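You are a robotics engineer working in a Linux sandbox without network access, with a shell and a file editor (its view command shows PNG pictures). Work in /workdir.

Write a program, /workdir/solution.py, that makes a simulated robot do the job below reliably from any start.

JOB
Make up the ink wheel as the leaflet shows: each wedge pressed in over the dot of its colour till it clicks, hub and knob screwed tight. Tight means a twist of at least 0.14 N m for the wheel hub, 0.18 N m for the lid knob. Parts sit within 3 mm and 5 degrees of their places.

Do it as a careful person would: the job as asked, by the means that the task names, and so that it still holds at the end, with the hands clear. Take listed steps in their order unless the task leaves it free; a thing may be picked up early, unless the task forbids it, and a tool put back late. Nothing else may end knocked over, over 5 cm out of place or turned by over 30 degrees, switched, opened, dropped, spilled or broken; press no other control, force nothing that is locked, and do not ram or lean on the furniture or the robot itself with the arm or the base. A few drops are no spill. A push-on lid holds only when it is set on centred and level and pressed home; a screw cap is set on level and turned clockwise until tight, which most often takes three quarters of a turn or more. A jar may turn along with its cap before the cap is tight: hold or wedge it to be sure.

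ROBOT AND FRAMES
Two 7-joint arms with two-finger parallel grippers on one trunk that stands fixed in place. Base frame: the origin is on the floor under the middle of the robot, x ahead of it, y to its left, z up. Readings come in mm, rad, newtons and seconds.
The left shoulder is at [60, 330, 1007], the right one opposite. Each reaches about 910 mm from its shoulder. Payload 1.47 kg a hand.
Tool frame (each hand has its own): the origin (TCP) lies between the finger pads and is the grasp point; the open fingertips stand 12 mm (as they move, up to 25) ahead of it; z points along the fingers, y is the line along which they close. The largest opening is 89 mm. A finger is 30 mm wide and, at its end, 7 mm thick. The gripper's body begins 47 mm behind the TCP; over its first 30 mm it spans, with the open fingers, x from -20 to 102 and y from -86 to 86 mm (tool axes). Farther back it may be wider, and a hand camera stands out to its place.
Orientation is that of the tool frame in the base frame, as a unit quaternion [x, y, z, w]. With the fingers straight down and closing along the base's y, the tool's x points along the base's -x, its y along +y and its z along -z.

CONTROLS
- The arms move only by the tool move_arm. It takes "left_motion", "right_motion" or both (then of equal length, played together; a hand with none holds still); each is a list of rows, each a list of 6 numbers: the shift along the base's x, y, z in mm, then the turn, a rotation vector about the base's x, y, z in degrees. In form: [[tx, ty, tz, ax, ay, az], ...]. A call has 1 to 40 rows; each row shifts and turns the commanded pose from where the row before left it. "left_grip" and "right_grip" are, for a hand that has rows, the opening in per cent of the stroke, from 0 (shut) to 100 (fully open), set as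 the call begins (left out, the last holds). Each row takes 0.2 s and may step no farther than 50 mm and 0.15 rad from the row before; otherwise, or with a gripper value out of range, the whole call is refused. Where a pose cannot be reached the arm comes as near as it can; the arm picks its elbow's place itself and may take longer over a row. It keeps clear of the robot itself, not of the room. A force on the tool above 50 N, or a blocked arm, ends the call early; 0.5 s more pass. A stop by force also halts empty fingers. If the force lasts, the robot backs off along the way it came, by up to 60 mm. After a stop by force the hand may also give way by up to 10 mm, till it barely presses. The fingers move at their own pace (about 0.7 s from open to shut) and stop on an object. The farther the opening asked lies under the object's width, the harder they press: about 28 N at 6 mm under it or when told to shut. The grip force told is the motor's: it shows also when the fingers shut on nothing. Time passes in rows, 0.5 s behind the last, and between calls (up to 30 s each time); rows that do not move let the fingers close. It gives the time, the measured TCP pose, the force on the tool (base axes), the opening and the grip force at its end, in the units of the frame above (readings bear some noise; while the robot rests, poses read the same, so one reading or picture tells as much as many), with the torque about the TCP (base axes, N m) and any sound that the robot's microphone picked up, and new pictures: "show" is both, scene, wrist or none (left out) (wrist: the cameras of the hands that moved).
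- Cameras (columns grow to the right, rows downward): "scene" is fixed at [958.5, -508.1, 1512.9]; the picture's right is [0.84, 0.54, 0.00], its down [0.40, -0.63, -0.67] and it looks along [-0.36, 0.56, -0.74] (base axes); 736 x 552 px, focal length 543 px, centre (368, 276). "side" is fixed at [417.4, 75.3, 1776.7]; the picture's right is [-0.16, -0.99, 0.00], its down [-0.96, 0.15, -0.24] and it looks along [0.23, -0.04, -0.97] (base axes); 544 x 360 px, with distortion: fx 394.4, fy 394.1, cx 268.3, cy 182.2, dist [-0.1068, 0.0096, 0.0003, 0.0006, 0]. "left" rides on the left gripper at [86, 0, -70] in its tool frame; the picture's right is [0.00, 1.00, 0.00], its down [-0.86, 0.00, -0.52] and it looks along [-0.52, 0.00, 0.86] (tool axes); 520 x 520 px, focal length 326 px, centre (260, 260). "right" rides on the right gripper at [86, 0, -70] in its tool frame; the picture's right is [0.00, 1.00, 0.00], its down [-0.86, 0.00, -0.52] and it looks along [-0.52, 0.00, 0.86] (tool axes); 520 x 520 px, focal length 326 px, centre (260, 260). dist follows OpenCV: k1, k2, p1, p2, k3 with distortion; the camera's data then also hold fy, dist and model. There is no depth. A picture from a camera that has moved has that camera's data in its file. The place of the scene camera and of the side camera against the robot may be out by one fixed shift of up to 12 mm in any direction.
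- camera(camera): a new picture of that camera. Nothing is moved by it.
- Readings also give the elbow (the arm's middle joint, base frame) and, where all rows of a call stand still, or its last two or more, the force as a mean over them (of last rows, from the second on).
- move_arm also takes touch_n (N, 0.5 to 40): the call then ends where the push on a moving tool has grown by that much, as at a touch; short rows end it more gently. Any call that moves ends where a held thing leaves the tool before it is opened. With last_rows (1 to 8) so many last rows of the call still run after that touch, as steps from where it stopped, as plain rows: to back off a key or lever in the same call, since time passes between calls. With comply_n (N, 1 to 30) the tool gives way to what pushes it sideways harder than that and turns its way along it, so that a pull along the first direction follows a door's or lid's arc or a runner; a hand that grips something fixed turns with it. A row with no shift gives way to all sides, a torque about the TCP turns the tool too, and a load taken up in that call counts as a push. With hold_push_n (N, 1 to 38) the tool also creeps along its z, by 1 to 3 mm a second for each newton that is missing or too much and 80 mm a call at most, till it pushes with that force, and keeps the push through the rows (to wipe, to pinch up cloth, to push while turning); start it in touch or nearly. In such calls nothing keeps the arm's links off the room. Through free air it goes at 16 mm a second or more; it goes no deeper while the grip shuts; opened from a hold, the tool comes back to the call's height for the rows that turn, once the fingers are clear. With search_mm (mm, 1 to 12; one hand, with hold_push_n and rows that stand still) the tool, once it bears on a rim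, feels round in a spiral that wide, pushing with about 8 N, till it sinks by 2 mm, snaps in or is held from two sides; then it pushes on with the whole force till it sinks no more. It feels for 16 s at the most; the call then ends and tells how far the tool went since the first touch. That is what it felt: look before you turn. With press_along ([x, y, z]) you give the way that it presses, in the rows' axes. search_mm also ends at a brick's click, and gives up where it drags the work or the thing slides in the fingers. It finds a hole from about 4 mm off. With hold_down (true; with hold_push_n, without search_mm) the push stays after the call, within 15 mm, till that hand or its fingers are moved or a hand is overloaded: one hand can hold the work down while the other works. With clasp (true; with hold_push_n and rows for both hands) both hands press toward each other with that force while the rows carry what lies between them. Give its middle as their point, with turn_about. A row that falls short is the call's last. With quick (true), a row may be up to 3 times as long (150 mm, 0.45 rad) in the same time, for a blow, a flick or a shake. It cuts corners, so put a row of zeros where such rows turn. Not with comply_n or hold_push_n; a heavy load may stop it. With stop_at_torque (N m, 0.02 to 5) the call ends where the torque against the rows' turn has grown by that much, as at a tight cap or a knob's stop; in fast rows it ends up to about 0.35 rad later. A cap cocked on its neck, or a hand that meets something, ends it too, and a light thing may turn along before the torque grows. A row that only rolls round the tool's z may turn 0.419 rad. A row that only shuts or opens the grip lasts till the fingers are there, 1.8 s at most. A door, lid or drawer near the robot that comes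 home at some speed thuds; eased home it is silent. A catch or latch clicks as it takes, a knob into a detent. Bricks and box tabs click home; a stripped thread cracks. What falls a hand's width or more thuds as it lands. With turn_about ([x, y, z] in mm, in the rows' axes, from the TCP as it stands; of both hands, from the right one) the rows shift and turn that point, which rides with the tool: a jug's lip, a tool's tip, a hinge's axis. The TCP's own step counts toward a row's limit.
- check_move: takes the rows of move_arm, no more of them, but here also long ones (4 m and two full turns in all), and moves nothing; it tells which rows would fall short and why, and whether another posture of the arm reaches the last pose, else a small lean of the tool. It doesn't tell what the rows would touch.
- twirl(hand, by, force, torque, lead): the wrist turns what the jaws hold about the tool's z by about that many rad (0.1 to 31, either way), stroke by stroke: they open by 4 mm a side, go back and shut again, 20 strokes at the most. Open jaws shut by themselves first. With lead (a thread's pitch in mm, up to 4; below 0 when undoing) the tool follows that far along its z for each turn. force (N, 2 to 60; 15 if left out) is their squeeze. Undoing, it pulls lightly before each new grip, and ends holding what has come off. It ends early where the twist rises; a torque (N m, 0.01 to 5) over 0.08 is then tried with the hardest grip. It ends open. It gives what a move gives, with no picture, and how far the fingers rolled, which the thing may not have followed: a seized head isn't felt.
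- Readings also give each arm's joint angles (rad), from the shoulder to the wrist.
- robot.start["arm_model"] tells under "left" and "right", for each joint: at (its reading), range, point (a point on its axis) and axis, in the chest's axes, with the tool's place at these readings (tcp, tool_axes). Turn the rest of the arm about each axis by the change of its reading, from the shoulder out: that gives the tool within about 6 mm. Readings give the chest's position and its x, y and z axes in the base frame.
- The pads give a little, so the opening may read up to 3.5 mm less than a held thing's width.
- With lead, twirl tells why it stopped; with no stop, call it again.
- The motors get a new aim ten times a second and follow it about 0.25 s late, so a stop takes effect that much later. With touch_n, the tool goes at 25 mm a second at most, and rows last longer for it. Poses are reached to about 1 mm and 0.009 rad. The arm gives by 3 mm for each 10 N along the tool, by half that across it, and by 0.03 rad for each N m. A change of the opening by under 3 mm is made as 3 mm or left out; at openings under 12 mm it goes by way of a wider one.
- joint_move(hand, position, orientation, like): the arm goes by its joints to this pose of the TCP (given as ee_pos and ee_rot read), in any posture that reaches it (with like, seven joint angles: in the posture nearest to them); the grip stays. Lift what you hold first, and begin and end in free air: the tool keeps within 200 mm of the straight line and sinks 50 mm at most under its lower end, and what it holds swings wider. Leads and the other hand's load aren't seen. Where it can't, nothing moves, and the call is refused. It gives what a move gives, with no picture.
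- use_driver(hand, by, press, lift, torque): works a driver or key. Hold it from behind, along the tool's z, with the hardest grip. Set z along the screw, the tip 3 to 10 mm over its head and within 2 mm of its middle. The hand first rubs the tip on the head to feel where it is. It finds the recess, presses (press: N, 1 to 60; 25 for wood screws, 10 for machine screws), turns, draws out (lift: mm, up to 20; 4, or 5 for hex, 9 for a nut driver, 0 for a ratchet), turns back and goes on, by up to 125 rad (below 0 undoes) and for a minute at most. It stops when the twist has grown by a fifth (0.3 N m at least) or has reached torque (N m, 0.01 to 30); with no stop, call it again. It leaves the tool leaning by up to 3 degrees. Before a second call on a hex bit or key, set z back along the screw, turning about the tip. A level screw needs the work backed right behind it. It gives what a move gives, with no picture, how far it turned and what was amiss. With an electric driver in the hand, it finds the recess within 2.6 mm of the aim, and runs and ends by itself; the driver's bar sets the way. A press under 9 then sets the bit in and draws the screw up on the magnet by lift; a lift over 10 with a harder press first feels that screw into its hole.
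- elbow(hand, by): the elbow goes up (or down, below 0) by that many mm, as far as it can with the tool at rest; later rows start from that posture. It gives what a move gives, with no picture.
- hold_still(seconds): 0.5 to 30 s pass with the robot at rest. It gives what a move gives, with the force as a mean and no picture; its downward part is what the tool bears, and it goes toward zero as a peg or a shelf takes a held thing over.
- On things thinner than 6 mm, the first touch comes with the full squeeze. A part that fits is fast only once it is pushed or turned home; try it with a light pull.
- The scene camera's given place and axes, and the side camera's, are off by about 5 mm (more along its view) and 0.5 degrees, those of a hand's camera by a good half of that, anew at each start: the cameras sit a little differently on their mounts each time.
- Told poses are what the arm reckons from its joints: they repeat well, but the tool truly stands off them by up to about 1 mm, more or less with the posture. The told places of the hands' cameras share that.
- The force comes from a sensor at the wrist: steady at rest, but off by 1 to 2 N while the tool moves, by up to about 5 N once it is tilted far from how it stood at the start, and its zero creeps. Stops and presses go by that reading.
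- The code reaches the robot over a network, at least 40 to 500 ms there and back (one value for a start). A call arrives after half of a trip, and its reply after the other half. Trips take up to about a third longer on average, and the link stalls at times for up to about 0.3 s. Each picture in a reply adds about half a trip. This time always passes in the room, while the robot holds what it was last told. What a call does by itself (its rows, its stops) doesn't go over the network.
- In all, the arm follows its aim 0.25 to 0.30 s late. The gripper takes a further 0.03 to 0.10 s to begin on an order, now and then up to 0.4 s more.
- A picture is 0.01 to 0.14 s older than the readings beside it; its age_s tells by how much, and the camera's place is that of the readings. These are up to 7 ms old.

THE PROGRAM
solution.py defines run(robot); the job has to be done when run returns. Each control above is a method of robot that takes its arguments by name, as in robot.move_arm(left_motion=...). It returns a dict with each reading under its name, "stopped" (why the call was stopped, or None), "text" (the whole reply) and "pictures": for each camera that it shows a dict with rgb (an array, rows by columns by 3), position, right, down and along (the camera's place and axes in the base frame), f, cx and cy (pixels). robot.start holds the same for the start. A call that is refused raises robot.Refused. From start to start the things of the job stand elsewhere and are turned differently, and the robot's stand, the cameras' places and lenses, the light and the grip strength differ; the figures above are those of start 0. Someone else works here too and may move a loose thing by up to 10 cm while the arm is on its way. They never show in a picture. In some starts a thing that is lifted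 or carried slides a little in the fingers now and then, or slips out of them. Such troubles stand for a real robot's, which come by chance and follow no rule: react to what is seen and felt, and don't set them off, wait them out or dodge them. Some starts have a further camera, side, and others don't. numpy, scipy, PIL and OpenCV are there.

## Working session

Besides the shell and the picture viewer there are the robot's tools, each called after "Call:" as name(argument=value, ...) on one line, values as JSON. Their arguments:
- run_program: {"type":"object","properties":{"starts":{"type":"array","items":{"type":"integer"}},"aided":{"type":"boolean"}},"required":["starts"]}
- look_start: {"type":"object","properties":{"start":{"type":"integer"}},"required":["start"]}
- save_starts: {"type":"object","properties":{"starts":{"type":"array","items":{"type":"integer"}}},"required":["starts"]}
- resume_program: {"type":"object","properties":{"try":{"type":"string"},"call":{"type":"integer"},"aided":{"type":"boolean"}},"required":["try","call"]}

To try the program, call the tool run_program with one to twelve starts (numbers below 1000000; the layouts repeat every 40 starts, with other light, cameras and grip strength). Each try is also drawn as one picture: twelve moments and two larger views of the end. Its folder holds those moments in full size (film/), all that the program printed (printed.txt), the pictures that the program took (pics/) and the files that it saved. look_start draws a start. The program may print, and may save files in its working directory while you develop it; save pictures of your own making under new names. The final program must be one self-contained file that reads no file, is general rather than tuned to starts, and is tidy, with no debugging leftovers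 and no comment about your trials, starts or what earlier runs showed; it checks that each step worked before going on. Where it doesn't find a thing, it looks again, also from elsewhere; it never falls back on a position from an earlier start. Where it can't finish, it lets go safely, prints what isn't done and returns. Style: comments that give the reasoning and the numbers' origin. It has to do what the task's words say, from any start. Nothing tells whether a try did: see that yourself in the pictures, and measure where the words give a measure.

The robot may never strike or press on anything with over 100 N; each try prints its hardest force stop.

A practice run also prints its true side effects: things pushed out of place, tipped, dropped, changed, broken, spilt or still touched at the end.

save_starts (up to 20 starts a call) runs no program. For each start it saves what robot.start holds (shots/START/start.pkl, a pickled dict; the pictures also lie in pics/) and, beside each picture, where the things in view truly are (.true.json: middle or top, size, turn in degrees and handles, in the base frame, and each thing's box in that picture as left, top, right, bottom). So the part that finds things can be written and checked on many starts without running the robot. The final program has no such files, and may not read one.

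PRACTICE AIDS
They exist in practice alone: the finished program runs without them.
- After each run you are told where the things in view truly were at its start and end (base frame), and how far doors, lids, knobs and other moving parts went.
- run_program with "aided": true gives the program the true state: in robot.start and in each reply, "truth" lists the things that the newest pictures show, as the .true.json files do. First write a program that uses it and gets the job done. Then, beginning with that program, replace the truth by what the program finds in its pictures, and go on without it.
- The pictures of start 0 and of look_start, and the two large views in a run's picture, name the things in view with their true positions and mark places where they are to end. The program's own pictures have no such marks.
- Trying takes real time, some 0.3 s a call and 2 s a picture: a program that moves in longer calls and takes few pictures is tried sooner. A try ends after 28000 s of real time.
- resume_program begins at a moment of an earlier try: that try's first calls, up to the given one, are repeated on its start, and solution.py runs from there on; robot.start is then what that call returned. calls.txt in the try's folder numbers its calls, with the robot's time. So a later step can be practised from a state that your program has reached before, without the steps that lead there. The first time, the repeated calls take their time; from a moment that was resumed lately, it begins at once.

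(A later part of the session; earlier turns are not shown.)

```bash
cd /workdir && sed -n 1,300p src/f_job.py
```

```text
WHEEL_R = 72.0
CRUISE = 848.0
SEATS = {"wheel hub": 8.7, "lid": 16.0, "lid knob": 51.0}
SIX_WAYS = {0: 2, 1: 2, 2: 5, 5: 4, 3: 4, 4: 4}


class Job:
    def __init__(self, robot):
        self.left, self.right = Hand(robot, "left"), Hand(robot, "right")
        self.parts = all_parts()
        self.holder = None   # its pose, with x toward the red dot
        self.filled = []     # the pockets whose wedges have clicked
        self.done = []

    def hand_for(self, part):
        return self.right if part.round else self.left

    def loose_parts(self):
        return [part for part in self.parts.values() if part.place is not None and part not in self.done]

    # Getting about

    def park(self, hand):
        place = [400, 400 * hand.sign, 1000]
        if apart(hand.aim, place) > 5:
            hand.move(above(hand.aim, max(hand.aim[2], CRUISE + 20)))
            hand.move(place, 180, (0, 0, 0))

    def wheel_top(self):
        return TABLE + max(WEDGE_TOP + 8, self.wheel().points[:, 2].max())

    def skyline(self, a, b, radius, but=None):
        """The height of the tallest thing within radius of the way from a to b."""
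        way = np.linspace(a, b, 40)
        things = [(part.place, part.radius, part.place[2] + part.top) for part in self.loose_parts() if part is not but]
        # A holder that is lost may stand anywhere.
        things.append((a if self.holder is None else self.holder[:3, 3], WHEEL_R, self.wheel_top()))
        return max([TRAY + WEDGE_TOP + 3] + [top for place, size, top in things
                                             if min(apart(place, point) for point in way) < radius + size + 15])

    def travel(self, hand, place, yaw, lean=(0, 0, 0), gap=None):
        """Take the empty hand to a place, over all that stands on the table."""
        self.park(self.left if hand is self.right else self.right)
        joints = hand.read("joint angles")
        if place[2] < 950 and (joints[1] < 0.05 or abs(joints[2]) > 0.7):
            # Rows that take the upper arm through the upright swing the elbow aside, in the end
            # so far that the shoulder is at its stop. So that stretch is made by the joints.
            self.park(hand)
            hand.jump(hand.aim, 180)
            hand.jump(above(hand.shoulder + 560 * heading(hand.azimuth(place)), 930), 180)
        if hand.aim[2] < CRUISE:
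            hand.move(above(hand.aim, CRUISE), pace=20)
        hand.move(above(place, max(place[2], CRUISE)), yaw, lean, gap)
        if hand.touch(place[2], 5, 4):
            raise Setback("the hand came down on something")

    def survey(self, hand, x, y):
        """A wide view from 300 mm up; it shows from about 100 mm before (x, y) to 200 mm beyond."""
        self.travel(hand, [x, y, 1000], 180, (0, -15, 0), OPEN)
        return hand.look()

    def close_view(self, hand, place, z, roll, past=45, aside=0, gap=OPEN):
        """A view from nearly straight above a place: the camera stands 86 mm behind the TCP."""
        yaw = hand.yaw_at(place, roll)
        station = above(place, z) + past * heading(yaw) + aside * heading(yaw + 90)
        # Out of reach the hand first stays behind by up to 40 mm, and then leans.
        station -= np.clip(SPARE + 4 - hand.slack(station), 0, 40) * heading(hand.azimuth(station))
        self.travel(hand, station, yaw, hand.lean_for(station), gap)
        return hand.look()

    def stations(self, hand):
        return [(x, y * hand.sign) for x, y in ((600, 270), (490, 330), (600, 30), (490, 60), (580, 480), (690, 180), (560, -150))]

    # The holder

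    def wheel(self):
        """The holder with all that has been put on it."""
        return sum((part.shape.at(frame([0, 0, SEATS[part.name]])) for part in self.done if part.round),
                   holder_shape(self.filled))

    def match_holder(self, view, around, radius, yaws, others=Shape()):
        """The holder's pose in a view, or None. Its nine sectors are told apart by their colours."""
        shape = self.wheel()
        pose = spot(view, shape, above(around, TABLE), radius, [frame(yaw=yaw) for yaw in yaws])[0]
        marks = [carry(pocket(index), ring(4, 20 if index in self.filled else 0, (4, 0), 8).points) for index in range(9)]

        def inks_seen(pose):
            points = [carry(pose, mark) for mark in marks]
            return sum(np.linalg.norm(tone(view.colour(mark))[:2] - ink[:2]) < 0.5
                       for mark, ink in zip(points, INKS.values()) if view.shows(mark).all())

        pose = max((pose @ frame(yaw=40 * step) for step in range(9)), key=inks_seen)
        pose, _ = fit([view], shape, pose, {0: 2.5, 1: 2.5, 2: 8}, others)
        pose, agreement = fit([view], shape, pose, {0: 1, 1: 1, 5: 3, 2: 1}, others)
        note("holder", pose, agreement, inks_seen(pose))
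        return pose if agreement > 0.4 and (inks_seen(pose) >= 4 or self.parts["hub"] in self.done) else None

    def seek_holder(self):
        for x, y in [(620, 0), (500, 0), (620, 150), (620, -180), (700, -30)]:
            view = self.survey(self.right, x, y)
            pose = self.match_holder(view, [x + 40, y], 190, np.arange(0, 360 if self.filled else 40, 4))
            if pose is not None:
                self.holder = frame(above(pose[:3, 3], TABLE), bearing(pose[:, 0]))
                return
        raise Stuck("the holder is not to be seen")

    def track_holder(self, view, others=Shape()):
        """Renew the holder's pose from a close view; every push shifts it a little."""
        yaw = bearing(self.holder[:, 0])
        pose = self.match_holder(view, self.holder[:3, 3], 25, yaw + np.arange(-20, 21, 4), others)
        if pose is None:
            self.holder = None
            raise Setback("the holder is not where it was")
        self.holder = frame(above(pose[:3, 3], TABLE), bearing(pose[:, 0]))
        return pose

    def calibrate(self, hand):
        """Find how a camera sits on its hand, from four views of the holder."""
        views, poses = [], []
        for roll, aside in ((60, 0), (180, 45), (180, -45), (300, 0)):
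            views.append(self.close_view(hand, self.holder[:3, 3], 870, roll, 30, aside))
            poses.append(self.track_holder(views[-1]))
        mount = mount_error(views, self.wheel(), poses)
        places = []
        for view in views:
            view.remount(mount)
            places.append(self.track_holder(view)[:3, 3])
        note("mount", hand.side, mount, np.ptp(places, axis=0))
        if np.ptp(places, axis=0)[:2].max() > 1.5:
            raise Setback("the views of the holder disagree")
        hand.mount = mount

    def room(self, hand, around, but=None):
        """A grid of places on the table, and how far each is from any edge or known thing."""
        around, edges = np.asarray(around, float), []
        for aside in (-40, 40):
            view = self.survey(hand, min(around[0] - 60, 660), around[1] + aside)
            light, grid, seen = view.plan(around - 260, around + 260, TABLE + 3, 2.0)
            tones = cv2.GaussianBlur(tone(light), (0, 0), 1)
            step = np.linalg.norm(cv2.morphologyEx(tones, cv2.MORPH_GRADIENT, np.ones((4, 4))), axis=-1)
            # Rims and parts make a step of 0.9 or more, shadows one of 0.3.
            edges.append((step > 0.6) | ~seen)
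        # A sheen on the table moves with the camera, so only what both views show counts.
        blocked = edges[0] & edges[1]
        blocked[np.linalg.norm((grid - self.holder[:3, 3])[..., :2], axis=-1) < WHEEL_R + 10] = but is not None
        for part in self.loose_parts():
            if part is not but:
                blocked |= np.linalg.norm((grid - part.place)[..., :2], axis=-1) < part.radius
        return grid, 2.0 * cv2.distanceTransform(np.pad(~blocked, 1).astype(np.uint8), cv2.DIST_L2, 5)[1:-1, 1:-1]

    def want_of_reach(self, place):
        """By how much the hands fall short of a holder here, when the next pockets face the left arm."""
        near_pockets = above(place, 790) - 30 * heading(self.left.azimuth(place))
        left = 2 * SPARE - self.left.slack(near_pockets) if len(self.filled) < len(LEAFLET) else 0
        return max(0, left, 2 * SPARE - self.right.slack(above(place, 785)))

    def handy_place(self):
        """The nearest place that the holder can slide to in a straight line and both hands reach."""
        start = self.holder[:3, 3]
        grid, clear = self.room(self.right, start)

        def clearance(place):
            return clear[tuple(np.rint((place - grid[0, 0])[:2] / 2).astype(int))]

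        need = min(WHEEL_R + 4, clearance(start) - 2)
        places = [start + step * heading(angle) for step in range(0, 170, 5) for angle in range(0, 360, 10)]
        places.sort(key=lambda place: 10 * self.want_of_reach(place + [3, 0, 0]) + apart(place, start))
        return next(place for place in places if all(clearance(point) >= need for point in np.linspace(start, place, 20)))

    def shift_holder(self, place, turn):
        """Slide the holder by its stud and turn it; it is lifted by 1 mm so that it doesn't rub."""
        hand = self.right
        self.track_holder(self.close_view(hand, self.holder[:3, 3], 860, 180, 30))
        start = self.holder[:3, 3]
        lean = hand.lean_for(above(start, 785))
        along = attitude(0, lean).apply([0, 0, 1])
        # The tips' low corner stays 3 mm over the plateau round the stud.
        grasp = start + [0, 0, 11.5 + 15 * np.hypot(*along[:2])] - tip_length(6) * along
        yaw = hand.yaw_at(start, 180 + turn / 2)
        self.travel(hand, grasp + [0, 0, 25], yaw, lean, 13)
        if hand.touch(grasp[2], 4, 1.5):
            raise Setback("the fingers did not get down beside the stud")
        hand.grip(0)
        hand.move(hand.aim + [0, 0, 1])
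        hand.move(hand.aim + place - start, yaw + turn, pace=10)
        hand.move(hand.aim - [0, 0, 1])
        hand.grip(13)
        hand.move(hand.aim + [0, 0, 30], pace=10)
        self.holder = frame(place, bearing(self.holder[:, 0]) + turn)
        self.track_holder(self.close_view(hand, place, 860, 180, 30))

    def ready_holder(self, part=None):
        """See to it that the holder is known and stands where this part can be put on it."""
        if self.holder is None:
            self.seek_holder()
        if not self.right.mount.any():
            self.calibrate(self.right)
        for _ in range(3):
            place = self.holder[:3, 3]
            if self.want_of_reach(place) < SPARE:
                break
            self.shift_holder(self.handy_place(), 0)
        if part.round:
            return
        if not self.left.mount.any():
            self.calibrate(self.left)
        if not self.reaches_pocket(part):
            # The leaflet's steps fill three pockets in a row: turn the middle one to the left arm.
            place, middle = self.holder[:3, 3], part.index // 3 * 3 + 1
            self.shift_holder(place, wrap(self.left.azimuth(place) + 180 - bearing((self.holder @ pocket(middle))[:, 0])))

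    def reaches_pocket(self, part):
        return self.left.slack(above((self.holder @ pocket(part.index))[:3, 3], 790)) >= SPARE

    # Loose parts

    def take_stock(self):
        for hand in (self.left, self.right):
            x, y = self.stations(hand)[0]
            view = self.survey(hand, x, y)
            for part in self.parts.values():
                if self.hand_for(part) is hand:
                    sightings = part.sightings(view, [x + 30, y, TRAY], 250, 2)
                    if sightings and sightings[0][0] > 0.42:
                        part.place = sightings[0][1][:3, 3]
        note("stock", [part.name for part in self.parts.values() if part.place is None])

    def leads(self, part):
        """Places to look for a part: where it was last seen, then what wide views suggest."""
        hand = self.hand_for(part)
        stations = self.stations(hand)
        if part.place is not None:
            yield part.place
            stations.insert(0, (np.clip(part.place[0] - 50, 450, 680), part.place[1]))
        for least in (0.3, 0.05):
            for x, y in stations:
                for score, pose in part.sightings(self.survey(hand, x, y), [x + 30, y, TRAY], 230, 3)[:2]:
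                    note("lead", part.name, score, pose)
                    if score > least and hand.slack(pose[:3, 3] + [0, 0, 35], hand.outward(pose[:3, 3], 30)) > 0:
                        yield pose[:3, 3]

    def inspect(self, part, place):
        """The pose of a part near a place, from two views on opposite sides; None if it isn't there."""
        hand = self.hand_for(part)
        z = max(CRUISE, TRAY + part.top + 70)
        rolls = sorted((90, 270), key=lambda roll: abs(roll - hand.roll(hand.aim, hand.yaw)))
        views = [self.close_view(hand, place, z, rolls[0])]
        sightings = part.sightings(views[0], place, 45, 2)
        if not sightings or sightings[0][0] < 0.1:
            return None
        place = sightings[0][1][:3, 3]
        views.append(self.close_view(hand, place, z, rolls[1]))
        pose, agreement = fit(views, part.shape, sightings[0][1], {axis: span for axis, span in SIX_WAYS.items() if axis != 5 or not part.round})
        score = agreement * min(part.cover(view, pose) for view in views)
        note("inspect", part.name, sightings[0][0], pose, tilt_of(pose), agreement, score)
        if score < 0.3:
            return None
        ground = min((TABLE, TRAY), key=lambda z: abs(z - pose[2, 3]))
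        if tilt_of(pose) < 4 and abs(pose[2, 3] - ground) < 2.4:
            middle = carry(pose, [0, 0, part.top / 2])
            pose, _ = fit(views, part.shape, frame(above(middle, ground), bearing(pose[:, 0])), {0: 1, 1: 1} if part.round else {0: 1, 1: 1, 5: 2})
        return pose

    def find(self, part):
        for place in self.leads(part):
            pose = self.inspect(part, place)
            if pose is not None:
                part.place = pose[:3, 3]
                return pose
        raise Stuck(f"the {part.name} is not to be seen")

    def pinch(self, part, pose, grip):
        """Take hold of a part; grip is the tool's pose in the part's frame."""
        hand, tool = self.hand_for(part), pose @ grip
        yaw, lean = yaw_and_lean(tool)
        rise = part.top - part.tip + 5
        self.travel(hand, tool[:3, 3] + [0, 0, rise + 8], yaw, lean, part.width + 12)
        if hand.home_in(tool[:3, 3], rise, yaw, lean, 4):
            raise Setback("the fingers landed on something")
        hand.grip(part.width - 10)
        note("pinch", part.name, hand.gap, np.linalg.inv(tool) @ hand.pose)
        if not -4 < hand.gap - part.width < 5:
            raise Setback("the fingers did not close on it")
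        # Closing centres the part between the fingers and squares it to them.
        hand.load = np.linalg.inv(hand.pose) @ pose
        hand.load[1, 3], hand.load[:3, :3] = 0, grip[:3, :3].T
        note(hand.look() and self.in_hand(hand.look(), part))

    def carry_to(self, part, pose):
        """Carry the held part low, so that a fall would be short, to above a pose for it."""
        hand = self.hand_for(part)
        tool = pose @ np.linalg.inv(hand.load)
        rise = tool[2, 3] - pose[2, 3]
        z = self.skyline(hand.aim, tool[:3, 3], part.radius, part) + 6 + rise
        try:
            if hand.aim[2] < z:
                hand.move(above(hand.aim, z), pace=10)
            hand.move(above(tool[:3, 3], z), *yaw_and_lean(tool), pace=25)
        finally:
            part.place = above(carry(hand.pose, hand.load[:3, 3]), TRAY)
```

```bash
cd /workdir && sed -n 300,570p src/f_job.py
```

```text
            part.place = above(carry(hand.pose, hand.load[:3, 3]), TRAY)

    def let_go(self, part):
        hand = self.hand_for(part)
        hand.grip(part.width + 5)
        hand.load = None
        hand.move(hand.aim + [0, 0, part.top - part.tip + 8], pace=6)

    def put_down(self, part):
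        """Set the held part upright on its home, turned so that the hand leans away from its shoulder."""
        hand = self.hand_for(part)
        poses = [frame(part.home, yaw) for yaw in range(0, 360, 10)]

        def ease(pose):
            tool = pose @ np.linalg.inv(hand.load)
            yaw, lean = yaw_and_lean(tool)
            roll = hand.roll(part.home, yaw)
            return min(hand.slack(tool[:3, 3], lean), 200) - 1000 * (abs(roll - 180) > 150) - 0.01 * abs(abs(roll - 180) - 90)

        pose = max(poses, key=ease)
        self.carry_to(part, pose)
        hand.touch((pose @ np.linalg.inv(hand.load))[2, 3] - 8, 3, 1.5)
        self.let_go(part)

    def free_place(self, part):
        """A clear, flat place well within reach, near the part and among the things on the table."""
        hand = self.hand_for(part)
        around = part.place - max(0, 70 - hand.slack(above(part.place, 790))) * heading(hand.azimuth(part.place))
        grid, clear = self.room(hand, around, part)
        places, clear = grid[::3, ::3].reshape(-1, 3), clear[::3, ::3].ravel()
        front = min(thing.place[0] for thing in self.parts.values() if thing.place is not None)
        cost = (np.linalg.norm(places - around, axis=1) + 30 * np.clip(part.radius + 14 - clear, 0, None)
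                + 30 * np.clip(front - places[:, 0], 0, None)
                + 30 * np.clip([3 * SPARE - hand.slack(above(place, 790)) for place in places], 0, None))
        return above(places[cost.argmin()], TRAY)

    def grip_on(self, part, side, swing=0.0):
        """The tool's pose in the part's frame: the camera looks toward side, and the hand
        is swung about the line between the fingertips."""
        turn = attitude(side) * Rotation.from_euler("y", swing, degrees=True)
        return frame([0, 0, part.tip] - tip_length(part.width) * turn.apply([0, 0, 1]), turn=turn)

    def ease_of(self, hand, tool):
        """Above 0 where the arm reaches a pose of the tool, with its wrist 25 degrees from its ends."""
        yaw, lean = yaw_and_lean(tool)
        return min(hand.slack(tool[:3, 3], lean) - SPARE, 155 - abs(hand.roll(tool[:3, 3], yaw) - 180))

    def take(self, part, goal, tries):
        """Pick up a part so that it can go to goal. One that lies tilted or far off is first put right."""
        hand = self.hand_for(part)
        for _ in range(4):
            pose = self.find(part)
            if part.round:
                pose = pose @ frame(yaw=hand.yaw_at(part.place, 90 + 45 * (tries % 4)) - bearing(pose[:, 0]) - 90)
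            grips = [self.grip_on(part, side) for side in (90, -90)]
            if not part.round:
                grips.sort(key=lambda grip: -min(self.ease_of(hand, pose @ grip), self.ease_of(hand, goal @ grip)))
            if pose[2, 3] in (TABLE, TRAY) and self.ease_of(hand, pose @ grips[0]) >= 0:
                part.home = part.place
                return self.pinch(part, pose, grips[0])
            if part.home is None:
                part.home = self.free_place(part)
            # A wedge can also be held by one flank and the corner across from it.
            sides = range(0, 360, 15) if part.round else (90, -90, 20, -20, 160, -160)
            grips = [self.grip_on(part, side, swing) for swing in range(0, 41, 4) for side in sides]
            grip = min(grips, key=lambda grip: 180 - tilt_of(pose @ grip) - 10 * min(0, self.ease_of(hand, pose @ grip))
                       + 12 * (abs(grip[0, 1]) < 0.9 and not part.round))
            note("rearrange", part.name, part.home, yaw_and_lean(pose @ grip), self.ease_of(hand, pose @ grip))
            self.pinch(part, pose, grip)
            self.put_down(part)
        raise Setback("it would not lie flat")

    def in_hand(self, view, part):
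        """How far the held part has slid in the fingers, as far as the camera can tell."""
        expected = view.tool @ self.hand_for(part).load
        pose, agreement = fit([view], part.shape, expected, {1: 6})
        slid = (np.linalg.inv(expected) @ pose)[1, 3]
        note("in hand", part.name, slid, agreement, true_load(self.hand_for(part), part, expected))
        return slid

    def hover(self, part, seat):
        """Bring the held part over its seat on the holder; gives the tool's pose for that seat."""
        hand = self.hand_for(part)
        for _ in range(3):
            before = self.holder[:3, 3]
            self.carry_to(part, seat())
            view = hand.look()
            self.in_hand(view, part)
            self.track_holder(view, part.shape.at(view.tool @ hand.load))
            if apart(before, self.holder[:3, 3]) < 8:
                break
        tool = seat() @ np.linalg.inv(hand.load)
        if self.ease_of(hand, tool) < -SPARE / 2:
            raise Setback("its place is out of reach")
        return tool

    # The leaflet's steps

    def set_wedge(self, part, tries):
        hand = self.left

        def seat():
            return self.holder @ pocket(part.index)

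        self.take(part, seat(), tries)
        tool = self.hover(part, seat)
        # Unpressed, the wedge rests 2.4 mm high. The inner finger is wider than the wedge's narrow end,
        # so it has to stay over any neighbour: it would drag the holder along as it opens.
        place = tool[:3, 3]
        height = place[2] + 3
        if {(part.index - 1) % 9, (part.index + 1) % 9} & set(self.filled):
            height = TABLE + POCKET_Z + WEDGE_TOP + tip_length(part.width) + 2
        if hand.home_in(above(place, height), place[2] + 17 - height, yaw_and_lean(tool)[0], force=2):
            note("touched", hand.place - place)
            hand.move(hand.aim + [0, 0, 1.5])
        note("released at", hand.place - place)
        self.let_go(part)
        part.place = seat()[:3, 3]
        self.press_wedge(part, seat())
        self.filled.append(part.index)

    def press_wedge(self, part, seat):
        hand = self.left
        flush = carry(seat, [6, 0, WEDGE_TOP + tip_length(0)])
        hand.move(flush + [0, 0, 15], gap=0)
        hand.grip(0)
        hand.touch(flush[2] - 3, 2)
        height = hand.place[2] - flush[2]
        note("top at", height, hand.read("joint angles"))
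        if not 0 < height < 5.5:
            raise Setback("it did not drop into its pocket")
        for force in (22, 34):
            hand.touch(flush[2] - 22, force)
            note("press", force, hand.place - flush, said(hand.reply))
            clicked = "snap" in hand.reply["text"]
            if clicked:
                break
        hand.move(flush + [0, 0, 15], pace=4)
        if not clicked:
            raise Setback("it did not click")

    def lower_onto_pin(self, part, pin_top, lowest):
        """Lower the held part over the holder's axis. pin_top is the height of the part's foot if it
        lands on the pin's top; then it is lifted and tried a little aside."""
        hand = self.right

        def seat():
            place = above(self.holder[:3, 3], pin_top)
            return frame(place, hand.yaw_at(place, 30) - 90)

        tool = self.hover(part, seat)
        yaw, place = yaw_and_lean(tool)[0], tool[:3, 3]
        for radius, angle in [(0, 0)] + [(1.0, 60 * k) for k in range(6)] + [(2.0, 45 * k) for k in range(8)]:
            hand.home_in(place + radius * heading(angle) + [0, 0, 3], 6, yaw)
            hand.touch(place[2] - pin_top + lowest - 3, 3)
            foot = pin_top + hand.place[2] - place[2]
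            note("lowered", part.name, radius, angle, hand.place - place, foot)
            if foot < pin_top - 2.5:
                return foot
        raise Setback("it did not go over the pin")

    def regrip(self, part, tips, roll):
        """Open, turn the wrist back and grip anew; gives the torque sensor's zero."""
        hand = self.right
        axis = above(hand.place, tips + tip_length(part.width))
        hand.grip(part.width + 9)
        hand.resync()
        hand.move(axis + [0, 0, 12])
        if hand.home_in(axis, 5, hand.yaw_at(axis, roll)):
            raise Setback("the fingers landed on something")
        zero = hand.read("torque")[2]
        hand.grip(0)
        note("regrip", hand.place - axis, hand.gap, hand.read("contact_force"), zero)
        if abs(hand.gap - part.width) > 3:
            raise Setback("the fingers did not close on it")
        # The arm gives outward under each push and takes the wheel along: draw it back.
        hand.move(above(self.holder[:3, 3], axis[2]))
        return zero

    def screw_on(self, part, tips, needed):
        """Run the part down in long strokes, then tighten it slowly; tips is the fingertips' height."""
        hand = self.right
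        hand.load = None
        pushes, snug, twist = [13, 15, 11, 17, 13, 19], False, 0
        for _ in range(16):
            zero = self.regrip(part, tips, 120 if snug else 30)
            if snug:
                twist = max(twist, hand.tighten(pushes[0], needed + 0.08, zero))
                snug = twist > 0.1
                pushes = pushes[snug:]
            else:
                snug = hand.spin()
            if twist >= needed + 0.08 or not pushes:
                break
        hand.grip(part.width + 9)
        hand.resync()
        hand.move(hand.aim + [0, 0, 30], pace=6)
        if twist < needed + 0.02:
            raise Stuck(f"the {part.name} does not get tight")

    def height_of(self, place, expected):
        """The height of a thing's top, felt with the shut fingers."""
        hand = self.right
        self.travel(hand, above(place, expected + tip_length(0) + 12), hand.yaw, gap=0)
        hand.grip(0)
        hand.touch(expected + tip_length(0) - 6, 2)
        height = hand.place[2] - tip_length(0)
        note("felt", expected, height)
        hand.move(hand.aim + [0, 0, 12], pace=6)
        return height

    def set_hub(self, part, tries):
        self.take(part, None, tries)
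        self.lower_onto_pin(part, TABLE + STUD_TOP, 758)
        self.screw_on(part, 781, 0.14)
        self.height_of(self.holder[:3, 3], 811.2)

    def set_lid(self, part, tries):
        self.take(part, None, tries)
        self.lower_onto_pin(part, 788.5, 762)
        self.let_go(part)

    def set_knob(self, part, tries):
        self.take(part, None, tries)
        self.lower_onto_pin(part, 811.3, 799)
        self.screw_on(part, 806.5, 0.18)
        self.height_of(self.holder[:3, 3], 818)

    def recover(self, part):
        """After a setback: put down what is still held, and get the fingers open and clear."""
        for hand in (self.left, self.right):
            if hand.load is not None and abs(hand.gap - part.width) < 5:
                self.put_down(part)
            hand.load = None
            if hand.aim[2] < 840:
                hand.grip(hand.gap + 6)
                hand.move(above(hand.aim, 850), pace=10)

    def work(self):
        self.take_stock()
        steps = [(name, self.set_wedge) for name in LEAFLET]
        for name, step in steps + [("hub", self.set_hub), ("lid", self.set_lid), ("knob", self.set_knob)]:
            part = self.parts[name]
            for tries in range(8):
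                try:
                    if tries:
                        self.recover(part)
                    self.ready_holder(part)
                    step(part, tries)
                    break
                except Setback as setback:
                    print(f"{part.name}: {setback}; trying again")
            else:
                raise Stuck(f"the {part.name} would not go in place")
            self.done.append(part)


def run(robot):
    job = Job(robot)
    try:
        job.work()
    except Stuck as reason:
        print(f"stopped: {reason}")
    note(job)
    for hand in (job.left, job.right):
        hand.grip(hand.gap + 9)
        job.park(hand)
```

```bash
cd /workdir; ls runs; cat a5.py; ls v | tail -50
```

```text
003_start0
004_start1
005_start1
006_start1
007_start1
008_start1
009_start1
010_start11
010_start13
010_start17
010_start24
010_start26
010_start27
010_start29
010_start3
010_start32
010_start8
011_start1
012_start1
013_start1
014_start12
014_start6
015_start6
016_start6
017_start6
018_start6
019_start6
020_start6
021_start0
021_start1
021_start12
021_start24
exec(open('dev.py').read())
np.set_printoptions(suppress=True,precision=1,linewidth=200)
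ims=[]
for r,i,k in (('021_start0',27,1),('021_start0',58,3),('021_start1',16,2),('021_start12',27,0),('021_start12',44,5),('021_start24',42,3)):
    L=runlog(r)
    hs=[]
    for j in (i,i+1):
        t=[t for t in L[j][5] if t['name']=='round pad holder'][0]; hs.append(frame(above(t['centre'],750),t['yaw']+90))
    P=hs[1]@pocket(k)
    w=min([t for t in L[i+1][5] if t['name']=='ink wedge'],key=lambda t:apart(t['centre'],P[:3,3]))
    print(r,i,'holder moved in pocket frame',(np.linalg.inv(hs[0]@pocket(k))@P)[:2,3],'wedge',w['tilt'],w['foot_top_z'],w['yaw']-bearing(hs[1][:,0])+90)
    col=[]
    for j in (i+1,i+2):
        v=view_of(L[j]); col.append(draw(v,[(WEDGE,P)],55,3,1.8))
    ims.append(np.vstack(col))
cv2.imwrite('v/miss.png',np.hstack(ims))
a.png
b.png
col.pkl
inhand.png
log26.png
log3.png
miss.png
mount11.npy
mount13.npy
mount17.npy
mount24.npy
mount26.npy
mount27.npy
mount29.npy
mount3.npy
mount32.npy
mount8.npy
t1.png
```

```bash
cd /workdir && cat runs/021_start1/notes.txt | cut -c1-220
```

```text
1 t23 stock ['yellow wedge']
2 t32 holder [611.87 -35.59 749.04  -6.5 ] 0.65 9
3 t39 holder [615.85 -38.83 749.11  -6.48] 0.85 9
4 t45 holder [612.37 -36.77 749.05  -6.45] 0.86 9
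5 t48 holder [612.21 -36.81 749.26  -6.42] 0.86 9
6 t53 holder [615.86 -34.48 749.23  -6.46] 0.87 9
6 t53 holder [614.58 -36.77 749.92  -6.36] 0.85 9
6 t53 holder [614.75 -36.74 750.11  -6.31] 0.86 9
6 t53 holder [614.71 -36.77 749.87  -6.33] 0.86 9
6 t53 holder [614.7  -36.6  750.09  -6.35] 0.87 9
6 t53 mount right [ 1.66 -0.63 -1.72  0.23 -0.13 -0.18] [0.17 0.17 0.25]
6 t53 jump left [ 400.  400. 1000.] [-0.2  0.2 -0.4] [-0.204, -0.438, 0.0, 2.37, 0.002, 1.211, -0.003] []
6 t53 jump left [538.75  39.22 930.  ] [0.25 0.38 0.1 ] [0.548, 0.328, -0.003, 1.728, 0.002, 1.082, -0.002] []
7 t72 holder [614.33 -35.29 751.32  -6.56] 0.80 9
8 t77 holder [613.93 -38.45 751.65  -6.55] 0.82 8
9 t80 holder [613.53 -38.24 751.29  -6.56] 0.79 8
10 t86 holder [616.39 -37.43 751.15  -6.56] 0.78 9
10 t86 holder [614.85 -36.9  749.98  -6.38] 0.80 9
10 t86 holder [614.94 -37.09 750.19  -6.38] 0.82 8
10 t86 holder [614.8  -37.05 750.05  -6.38] 0.79 8
10 t86 holder [614.72 -37.07 749.82  -6.39] 0.78 9
10 t86 mount left [-2.19 -1.06  1.   -0.05  0.18 -0.11] [0.23 0.19 0.37]
11 t92 lead yellow wedge 0.42 [539.27 135.31 754.48  -1.31]
11 t92 jump left [ 400.  400. 1000.] [-0.1  0.6 -0.2] [-0.208, -0.438, 0.002, 2.368, 0.002, 1.211, -0.003] []
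11 t92 jump left [558.73  75.02 930.  ] [ 0.67  0.68 -0.2 ] [0.457, 0.332, 0.014, 1.723, -0.003, 1.086, -0.002] []
13 t115 inspect yellow wedge 0.64 [539.22 134.59 754.36  -0.16] 1.44 0.58 0.58
13 t115 pinch yellow wedge 37.80 [-0.09 -0.65 -0.6  -0.14]
15 t131 in hand yellow wedge 0.31 0.42 true [ 0.1  -0.63 -0.  ] tilt 0
16 t136 in hand yellow wedge -0.74 0.50 true [ 0.34 -0.09  0.3 ] tilt 0
16 t136 holder [614.79 -37.06 749.99  -6.35] 0.78 7
16 t136 touched [-1.19 -0.72  6.6 ]
16 t136 released at [-1.19 -0.62  8.  ]
16 t136 top at 6.60 [0.607, 1.004, 0.068, 0.986, -0.065, 1.155, 0.737]
16 t136 PRINT yellow wedge: it did not drop into its pocket; trying again
18 t165 inspect yellow wedge 0.50 [617.94 -79.52 758.53 -87.69] 6.25 0.48 0.43
18 t165 rearrange yellow wedge [538.85 134.59 755.  ] (2.3455160093787284, array([5.27, 0.9 , 0.  ])) 5.04
18 t165 off [-0.88  0.23 -0.55]
18 t165 pinch yellow wedge 38.20 [ 0.29 -0.4   0.41 -0.06]
20 t182 in hand yellow wedge -1.21 0.19 true [ 0.34 -1.08  0.62] tilt 10
22 t210 inspect yellow wedge 0.65 [539.05 139.03 756.29 159.48] 3.02 0.58 0.58
22 t210 off [ 0.37  1.35 -0.6 ]
22 t210 pinch yellow wedge 37.80 [-0.34  0.37  0.2  -0.1 ]
24 t226 in hand yellow wedge -0.12 0.44 true [0.16 0.28 0.  ] tilt 0
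25 t232 in hand yellow wedge 0.51 0.43 true [-0.92  0.06  0.4 ] tilt 0
25 t232 holder [614.83 -37.04 750.01  -6.42] 0.79 7
25 t232 touched [0.49 0.37 5.7 ]
25 t232 released at [0.09 0.17 7.  ]
25 t232 top at 1.90 [0.674, 1.021, -0.065, 0.967, 0.059, 1.161, 0.677]
25 t232 press 22 [ 2.71 -1.46  0.7 ] ['heard: snap']
25 t232 fell short left [617.89 -85.94 814.2 ] [ 2.61 -1.86 -0.8 ] 26.89 220.28 [0.672, 1.004, -0.063, 0.963, 0.059, 1.168, 0.677] [-0.4, 0.3, -0.4]
27 t269 inspect orange wedge 0.58 [631.27 223.14 754.2   -5.18] 1.04 0.61 0.61
27 t269 pinch orange wedge 37.80 [ 0.4  -0.07 -0.7  -0.05]
29 t280 in hand orange wedge 0.06 0.37 true [ 0.22 -0.06 -0.  ] tilt 0
30 t286 in hand orange wedge 0.13 0.37 true [ 0.17 -0.72 -0.2 ] tilt 0
30 t286 holder [617.87 -38.58 750.25  -6.28] 0.72 4
30 t286 off [ 0.22 -0.95  0.6 ]
30 t286 released at [0.22 0.15 9.7 ]
30 t286 top at 1.90 [0.494, 1.182, 0.284, 0.696, -0.272, 1.286, -1.693]
30 t286 press 22 [1.06 0.09 0.8 ] ['heard: snap']
32 t322 inspect red wedge 0.66 [550.51 262.12 753.87 -10.  ] 0.65 0.62 0.62
32 t322 off [1.02 0.55 0.1 ]
32 t322 pinch red wedge 37.80 [ 0.01 -0.22  0.2  -0.05]
34 t341 in hand red wedge -0.24 0.42 true [-0.42 -1.1   0.  ] tilt 0
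35 t347 in hand red wedge -3.28 0.26 true [ 0.36 -0.15 -4.8 ] tilt 5
35 t347 holder [618.74 -39.72 750.38  -5.92] 0.67 6
35 t347 released at [-0.12 -0.53 10.2 ]
35 t347 top at 1.90 [0.468, 1.15, 0.218, 0.745, -0.213, 1.26, -1.051]
35 t347 press 22 [ 1.52 -0.82  0.6 ] ['heard: snap']
37 t379 inspect blue wedge 0.67 [ 544.84  198.43  754.19 -179.99] 0.94 0.68 0.68
37 t379 off [ 2.16  0.69 -0.2 ]
37 t379 pinch blue wedge 37.80 [ 0.11  0.24  0.4  -0.27]
39 t402 in hand blue wedge 0.18 0.39 true [0.21 0.8  0.  ] tilt 0
40 t407 in hand blue wedge 0.16 0.34 true [0.43 0.87 0.61] tilt 0
40 t407 holder [620.45 -40.63 750.26  -6.27] 0.64 4
40 t407 released at [ 0.13 -0.45  3.  ]
40 t407 top at 2.00 [0.316, 0.738, 0.361, 1.518, -0.298, 0.939, -1.264]
40 t407 press 22 [ 0.78 -1.26  0.7 ] ['heard: snap']
42 t439 inspect teal wedge 0.62 [621.23  99.47 754.59  -5.4 ] 3.29 0.49 0.49
42 t439 off [-0.77  0.66 -0.1 ]
42 t439 pinch teal wedge 38.20 [-0.1  -0.57  0.1   0.14]
44 t455 in hand teal wedge 0.63 0.41 true [ 0.07 -0.09  0.  ] tilt 0
45 t463 in hand teal wedge -1.09 0.35 true [-0.12 -0.06  0.1 ] tilt 0
45 t463 holder [621.22 -42.26 749.94  -6.31] 0.65 6
45 t463 released at [-0.61  0.29 10.  ]
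45 t463 top at 1.80 [0.422, 0.787, 0.304, 1.421, -0.262, 0.972, -0.543]
45 t463 press 22 [ 0.99 -0.95  0.8 ] ['heard: snap']
47 t496 inspect green wedge 0.57 [642.2  346.49 753.9  -10.08] 0.20 0.50 0.50
47 t496 off [ 1.03 -0.37  0.1 ]
47 t496 pinch green wedge 37.80 [-0.26  0.08  0.2  -0.22]
49 t512 in hand green wedge -0.01 0.48 true [ 0.04 -0.05 -0.  ] tilt 0
50 t519 in hand green wedge -1.18 0.45 true [ 0.57 -1.14 -0.29] tilt 0
50 t519 holder [623.93 -44.03 749.99  -6.46] 0.65 7
50 t519 released at [-0.56  0.3   9.  ]
50 t519 top at 1.80 [0.531, 0.909, 0.209, 1.183, -0.199, 1.063, 0.127]
50 t519 press 22 [ 1.29 -1.56  0.9 ] ['heard: snap']
50 t519 fell short left [594.81 -83.44 848.  ] [ 1.69 -1.56 -1.  ] 42.71 181.25 [0.534, 0.862, 0.213, 1.131, -0.188, 1.155, 0.12] [-0.7, 0.5, -0.4]
52 t555 inspect brown wedge 0.63 [626.04 161.4  753.97 179.91] 0.93 0.54 0.54
52 t555 off [0.74 0.56 0.4 ]
52 t555 pinch brown wedge 37.80 [-0.24  0.24 -1.    0.33]
54 t576 in hand brown wedge -0.54 0.48 true [-0.41  0.14  0.  ] tilt 0
55 t583 in hand brown wedge 1.06 0.35 true [0.47 0.39 0.2 ] tilt 0
55 t583 holder [625.1  -44.74 750.11  -6.83] 0.45 6
55 t583 off [ 0.83 -0.92  0.6 ]
55 t583 released at [ 0.13 -0.62  9.6 ]
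55 t583 top at 1.80 [0.394, 1.045, 0.255, 0.944, -0.239, 1.178, -0.379]
55 t583 press 22 [ 2.39 -1.17  0.9 ] ['heard: snap']
55 t583 fell short left [666.11 -17.93 814.2 ] [ 2.39 -1.27 -1.2 ] 23.90 153.02 [0.396, 1.033, 0.253, 0.934, -0.237, 1.19, -0.379] [-0.7, 0.5, 0.1]
57 t622 inspect pink wedge 0.61 [556.29 325.82 755.77 175.17] 2.61 0.60 0.60
57 t622 off [-0.05  1.11  0.4 ]
57 t622 pinch pink wedge 37.80 [ 0.01  0.05 -0.8   0.12]
59 t638 in hand pink wedge -0.80 0.34 true [0.51 0.2  0.  ] tilt 0
60 t645 in hand pink wedge 1.62 0.38 true [0.83 0.76 0.  ] tilt 0
60 t645 holder [627.34 -46.6  750.48  -6.9 ] 0.47 6
60 t645 released at [-0.46 -0.27  9.7 ]
60 t645 top at 1.80 [0.305, 0.901, 0.328, 1.223, -0.29, 1.063, 0.36]
60 t645 press 22 [ 0.92 -0.28  0.9 ] ['heard: snap']
62 t678 inspect purple wedge 0.64 [636.61 284.96 754.22 169.91] 0.46 0.62 0.62
62 t678 off [-0.82  1.82 -0.7 ]
62 t678 off [ 0.28 -0.78 -0.4 ]
62 t678 pinch purple wedge 37.80 [ 0.62 -0.03  0.5   0.23]
64 t703 in hand purple wedge -0.81 0.39 true [-0.12  0.63 -0.  ] tilt 0
65 t709 in hand purple wedge 1.52 0.33 true [0.32 1.22 0.3 ] tilt 0
65 t709 holder [629.03 -47.81 750.18  -7.2 ] 0.47 3
65 t709 PRINT purple wedge: the holder is not where it was; trying again
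66 t733 holder [628.61 -47.24 749.73  -7.11] 0.57 9
66 t733 jump left [ 400.  400. 1000.] [-0.1  0.1 -0.2] [-0.206, -0.436, 0.003, 2.367, 0.0, 1.213, 0.0] []
66 t733 jump left [620.1  330.43 930.  ] [ 0.3  -0.43 -0.3 ] [-0.005, 0.333, 0.005, 1.719, 0.0, 1.091, -0.002] []
68 t756 inspect purple wedge 0.63 [635.75 285.58 754.9  179.73] 0.22 0.63 0.63
68 t756 pinch purple wedge 37.80 [-0.54  0.   -1.1  -0.26]
70 t768 in hand purple wedge 0.37 0.42 true [0.02 1.18 0.  ] tilt 0
71 t774 in hand purple wedge 1.51 0.29 true [0.45 0.46 0.1 ] tilt 1
71 t774 holder [628.9  -47.74 749.93  -7.11] 0.49 3
71 t774 PRINT purple wedge: the holder is not where it was; trying again
72 t799 holder [628.77 -47.18 749.65  -6.99] 0.58 9
72 t799 jump left [ 400.  400. 1000.] [ 0.  -0.6 -0.1] [-0.213, -0.436, 0.01, 2.368, 0.003, 1.211, -0.005] []
72 t799 jump left [620.1  330.75 930.  ] [ 0.5  -0.55  0.1 ] [-0.002, 0.332, 0.0, 1.723, 0.0, 1.087, 0.003] []
74 t822 inspect purple wedge 0.59 [635.55 288.49 753.56  -0.22] 1.42 0.58 0.58
74 t822 off [-0.92 -0.81  0.9 ]
74 t822 off [ 0.98 -0.01  1.  ]
74 t822 pinch purple wedge 38.20 [-0.39  0.22 -1.    0.08]
76 t846 in hand purple wedge 0.35 0.39 true [-0.05 -0.67  0.  ] tilt 0
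77 t853 in hand purple wedge -0.37 0.34 true [ 0.12 -0.58  0.3 ] tilt 0
77 t853 holder [629.22 -47.75 749.91  -7.26] 0.47 4
77 t853 off [-0.84  0.35  0.1 ]
77 t853 released at [-0.54 -0.05  9.7 ]
77 t853 top at 1.70 [0.574, 0.773, -0.042, 1.405, 0.037, 0.965, 0.922]
77 t853 press 22 [ 1.93 -0.84  0.6 ] ['heard: snap']
77 t853 fell short left [610.27  -2.56 814.2 ] [ 2.13 -1.74 -0.6 ] 79.58 233.89 [0.572, 0.757, -0.04, 1.396, 0.037, 0.981, 0.92] [-0.5, 0.0, 0.3]
77 t853 jump right [ 400. -400. 1000.] [-0.5  0.  -0.5] [-0.208, -0.438, 0.007, 2.37, -0.002, 1.211, 0.0] []
77 t853 jump right [ 616.46 -266.35  930.  ] [0.14 0.25 0.1 ] [0.103, 0.33, 0.01, 1.724, -0.002, 1.086, 0.002] []
79 t897 inspect wheel hub 0.65 [ 655.22 -217.45  754.47    0.  ] 0.08 0.67 0.67
79 t897 off [ 1.01 -0.47 -0.49]
79 t897 pinch wheel hub 21.80 [-0.26  0.47  0.49 -0.31]
81 t926 in hand wheel hub 0.29 0.26 true [ 0.1  1.7 -0.5] tilt 0
82 t931 in hand wheel hub -0.13 0.57 true [0.04 0.79 0.2 ] tilt 0
82 t931 holder [631.47 -49.26 749.86  -7.64] 0.52 6
82 t931 off [-0.64  0.38 -0.4 ]
82 t931 lowered wheel hub 0 0 [ 0.06 -0.32 -0.9 ] 767.70
82 t931 lowered wheel hub 1.00 0 [1.26 0.18 0.3 ] 768.90
82 t931 lowered wheel hub 1.00 60 [1.06 1.18 0.5 ] 769.10
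82 t931 off [0.76 0.12 0.3 ]
82 t931 lowered wheel hub 1.00 120 [-1.34  0.58 -5.7 ] 762.90
82 t931 regrip [ 0.2  -0.1   0.11] 21.40 [-0.6, 0.4, 0.0] 0.00
82 t931 spin 300.21 [634.  -48.7 805.4] False 21.40 []
82 t931 fell short right [634.   -48.7  818.59] [-2.3  -0.3  -7.09] 85.30 330.07 [0.773, 0.787, -0.438, 1.428, 0.365, 1.009, 2.416] [-0.8, 0.2, -0.3]
82 t931 off [ 1.8  -0.4  -0.39]
82 t931 regrip [-0.4  -0.1   0.51] 21.40 [-1.0, 0.1, 0.0] 0.01
82 t931 spin 299.91 [632.3 -49.2 805.3] False 21.40 []
82 t931 fell short right [632.3  -49.2  818.59] [-1.    0.2  -5.39] 85.54 329.94 [0.771, 0.775, -0.429, 1.442, 0.353, 0.997, 2.421] [-0.8, 0.3, -0.2]
82 t931 off [-1.2   0.4   1.41]
82 t931 regrip [0.3  0.2  1.71] 21.80 [-0.7, 0.1, 0.0] 0.01
82 t931 spin 300.10 [633.8 -48.5 807. ] False 21.80 []
82 t931 fell short right [633.8  -48.5  818.59] [-2.3  -0.8  -7.59] 83.86 330.09 [0.764, 0.778, -0.421, 1.438, 0.351, 0.995, 2.423] [-0.7, 0.2, -0.2]
82 t931 off [ 1.8  -0.4  -0.59]
82 t931 regrip [ 0.   -0.3  -0.59] 21.80 [-0.6, 0.2, 0.3] 0.00
82 t931 spin 163.40 [632.6 -48.6 805.4] True 21.80 ['stopped in row 22 (right hand): the torque grew by the amoun']
82 t931 regrip [0.5  0.1  0.01] 21.40 [-1.1, 0.2, -0.1] 0.01
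82 t931 tighten 13 [0.   0.18 0.2  0.23] 0.00 28.20 []
82 t931 fell short right [634.6 -47.8 836.4] [ -3.1  -1.6 -10.7] 81.83 128.76 [0.274, 0.728, 0.25, 1.433, -0.201, 1.004, -0.771] [-0.7, 0.2, -0.3]
82 t931 felt 811.20 812.10
84 t1096 inspect lid 0.49 [ 612.63 -342.26  754.56    0.  ] 0.53 0.58 0.58
84 t1096 fell short right [ 612.45 -342.54  848.  ] [1.35 1.84 1.1 ] 164.44 90.00 [-0.236, 0.424, 0.244, 1.845, -0.131, 0.894, -1.484] [-0.6, 0.1, 0.0]
84 t1096 pinch lid 30.00 [-0.06 -0.05 -0.2   0.17]
86 t1113 in hand lid -0.77 0.37 true [0.39 0.47 0.5 ] tilt 0
87 t1119 in hand lid -0.30 0.38 true [ 0.07  0.28 -0.2 ] tilt 0
87 t1119 holder [634.21 -46.78 749.71 -83.35] 0.44 1
87 t1119 off [ 0.81 -0.33 -0.6 ]
87 t1119 lowered lid 0 0 [ -0.49  -0.23 -22.8 ] 765.70
89 t1148 inspect lid knob 0.55 [ 581.24 -164.6   753.25   -0.  ] 2.54 0.54 0.47
89 t1148 off [ 0.76 -1.34 -0.56]
89 t1148 pinch lid knob 28.10 [ 0.13 -0.52  0.66  0.08]
91 t1170 in hand lid knob -0.22 0.27 true [0.25 1.49 0.  ] tilt 0
92 t1176 in hand lid knob 0.21 0.42 true [-0.1   1.42 -0.19] tilt 0
92 t1176 holder [634.27 -46.9  749.78 -83.36] 0.40 0
92 t1176 lowered lid knob 0 0 [0.19 0.29 0.5 ] 811.80
92 t1176 lowered lid knob 1.00 0 [1.09 0.49 0.7 ] 812.00
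92 t1176 lowered lid knob 1.00 60 [0.59 1.29 0.9 ] 812.20
92 t1176 lowered lid knob 1.00 120 [-0.31  1.39  1.  ] 812.30
92 t1176 lowered lid knob 1.00 180 [-1.01  0.09 -0.1 ] 811.20
92 t1176 lowered lid knob 1.00 240 [-0.41 -0.31 -6.1 ] 805.20
92 t1176 off [-0.5  -0.5  -0.56]
92 t1176 off [ 1.   -0.1  -0.26]
92 t1176 regrip [-0.6   0.2   0.24] 28.10 [-0.8, 0.0, 0.3] 0.00
92 t1176 spin 299.43 [635.6 -46.6 830.8] False 28.10 []
92 t1176 fell short right [635.6  -46.6  843.96] [-2.2   0.3  -6.96] 79.31 329.41 [0.759, 0.745, -0.415, 1.412, 0.323, 1.042, 2.44] [-0.7, 0.0, 0.0]
92 t1176 off [1.9  0.   0.04]
92 t1176 regrip [0.1  0.3  0.04] 28.10 [-0.7, 0.6, 0.6] 0.01
92 t1176 spin 300.02 [635.4 -47.1 830.9] False 28.10 []
92 t1176 fell short right [635.4  -47.1  843.96] [-1.2   0.6  -5.76] 78.66 329.99 [0.744, 0.759, -0.407, 1.379, 0.318, 1.077, 2.445] [-0.7, 0.1, 0.0]
92 t1176 off [-0.9   0.5   1.04]
92 t1176 off [-0.2  -0.7   1.44]
92 t1176 regrip [0.1  0.3  1.24] 28.10 [-0.5, 0.5, 0.3] 0.00
92 t1176 spin 299.99 [635.6 -46.5 831.8] False 28.10 []
92 t1176 fell short right [635.6  -46.5  843.96] [-1.2   0.1  -6.36] 79.77 330.03 [0.752, 0.745, -0.407, 1.41, 0.314, 1.042, 2.445] [-0.8, 0.1, -0.1]
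92 t1176 off [-1.4   0.2   0.84]
92 t1176 regrip [0.5  0.   0.94] 28.10 [-0.6, 0.5, 0.3] 0.01
92 t1176 spin 299.52 [636.  -46.5 831.5] False 28.10 []
92 t1176 fell short right [636.   -46.5  843.96] [-1.5  -0.3  -6.66] 76.34 329.50 [0.744, 0.754, -0.403, 1.389, 0.312, 1.063, 2.447] [-0.6, 0.1, -0.1]
92 t1176 off [-1.1  -0.1   0.14]
92 t1176 regrip [-0.2  -0.2   0.24] 28.10 [-0.6, 0.5, 0.3] 0.01
92 t1176 spin 234.53 [635.4 -46.8 831.3] True 27.70 ['stopped in row 28 (right hand): the torque grew by the amoun']
92 t1176 off [ 0.8   0.1  -1.06]
92 t1176 regrip [-0.2  -0.2  -0.76] 27.30 [-0.5, 0.2, 0.1] 0.01
92 t1176 tighten 13 [0.   0.08 0.12 0.12 0.13 0.15 0.21 0.2  0.2  0.24 0.21 0.24 0.27] -1.40 27.80 []
92 t1176 fell short right [636.9 -45.4 859.4] [ -3.   -1.4 -10.5] 75.68 155.60 [0.34, 0.709, 0.166, 1.381, -0.122, 1.07, -0.351] [-0.5, 0.0, -0.1]
92 t1176 felt 818 818.70
```

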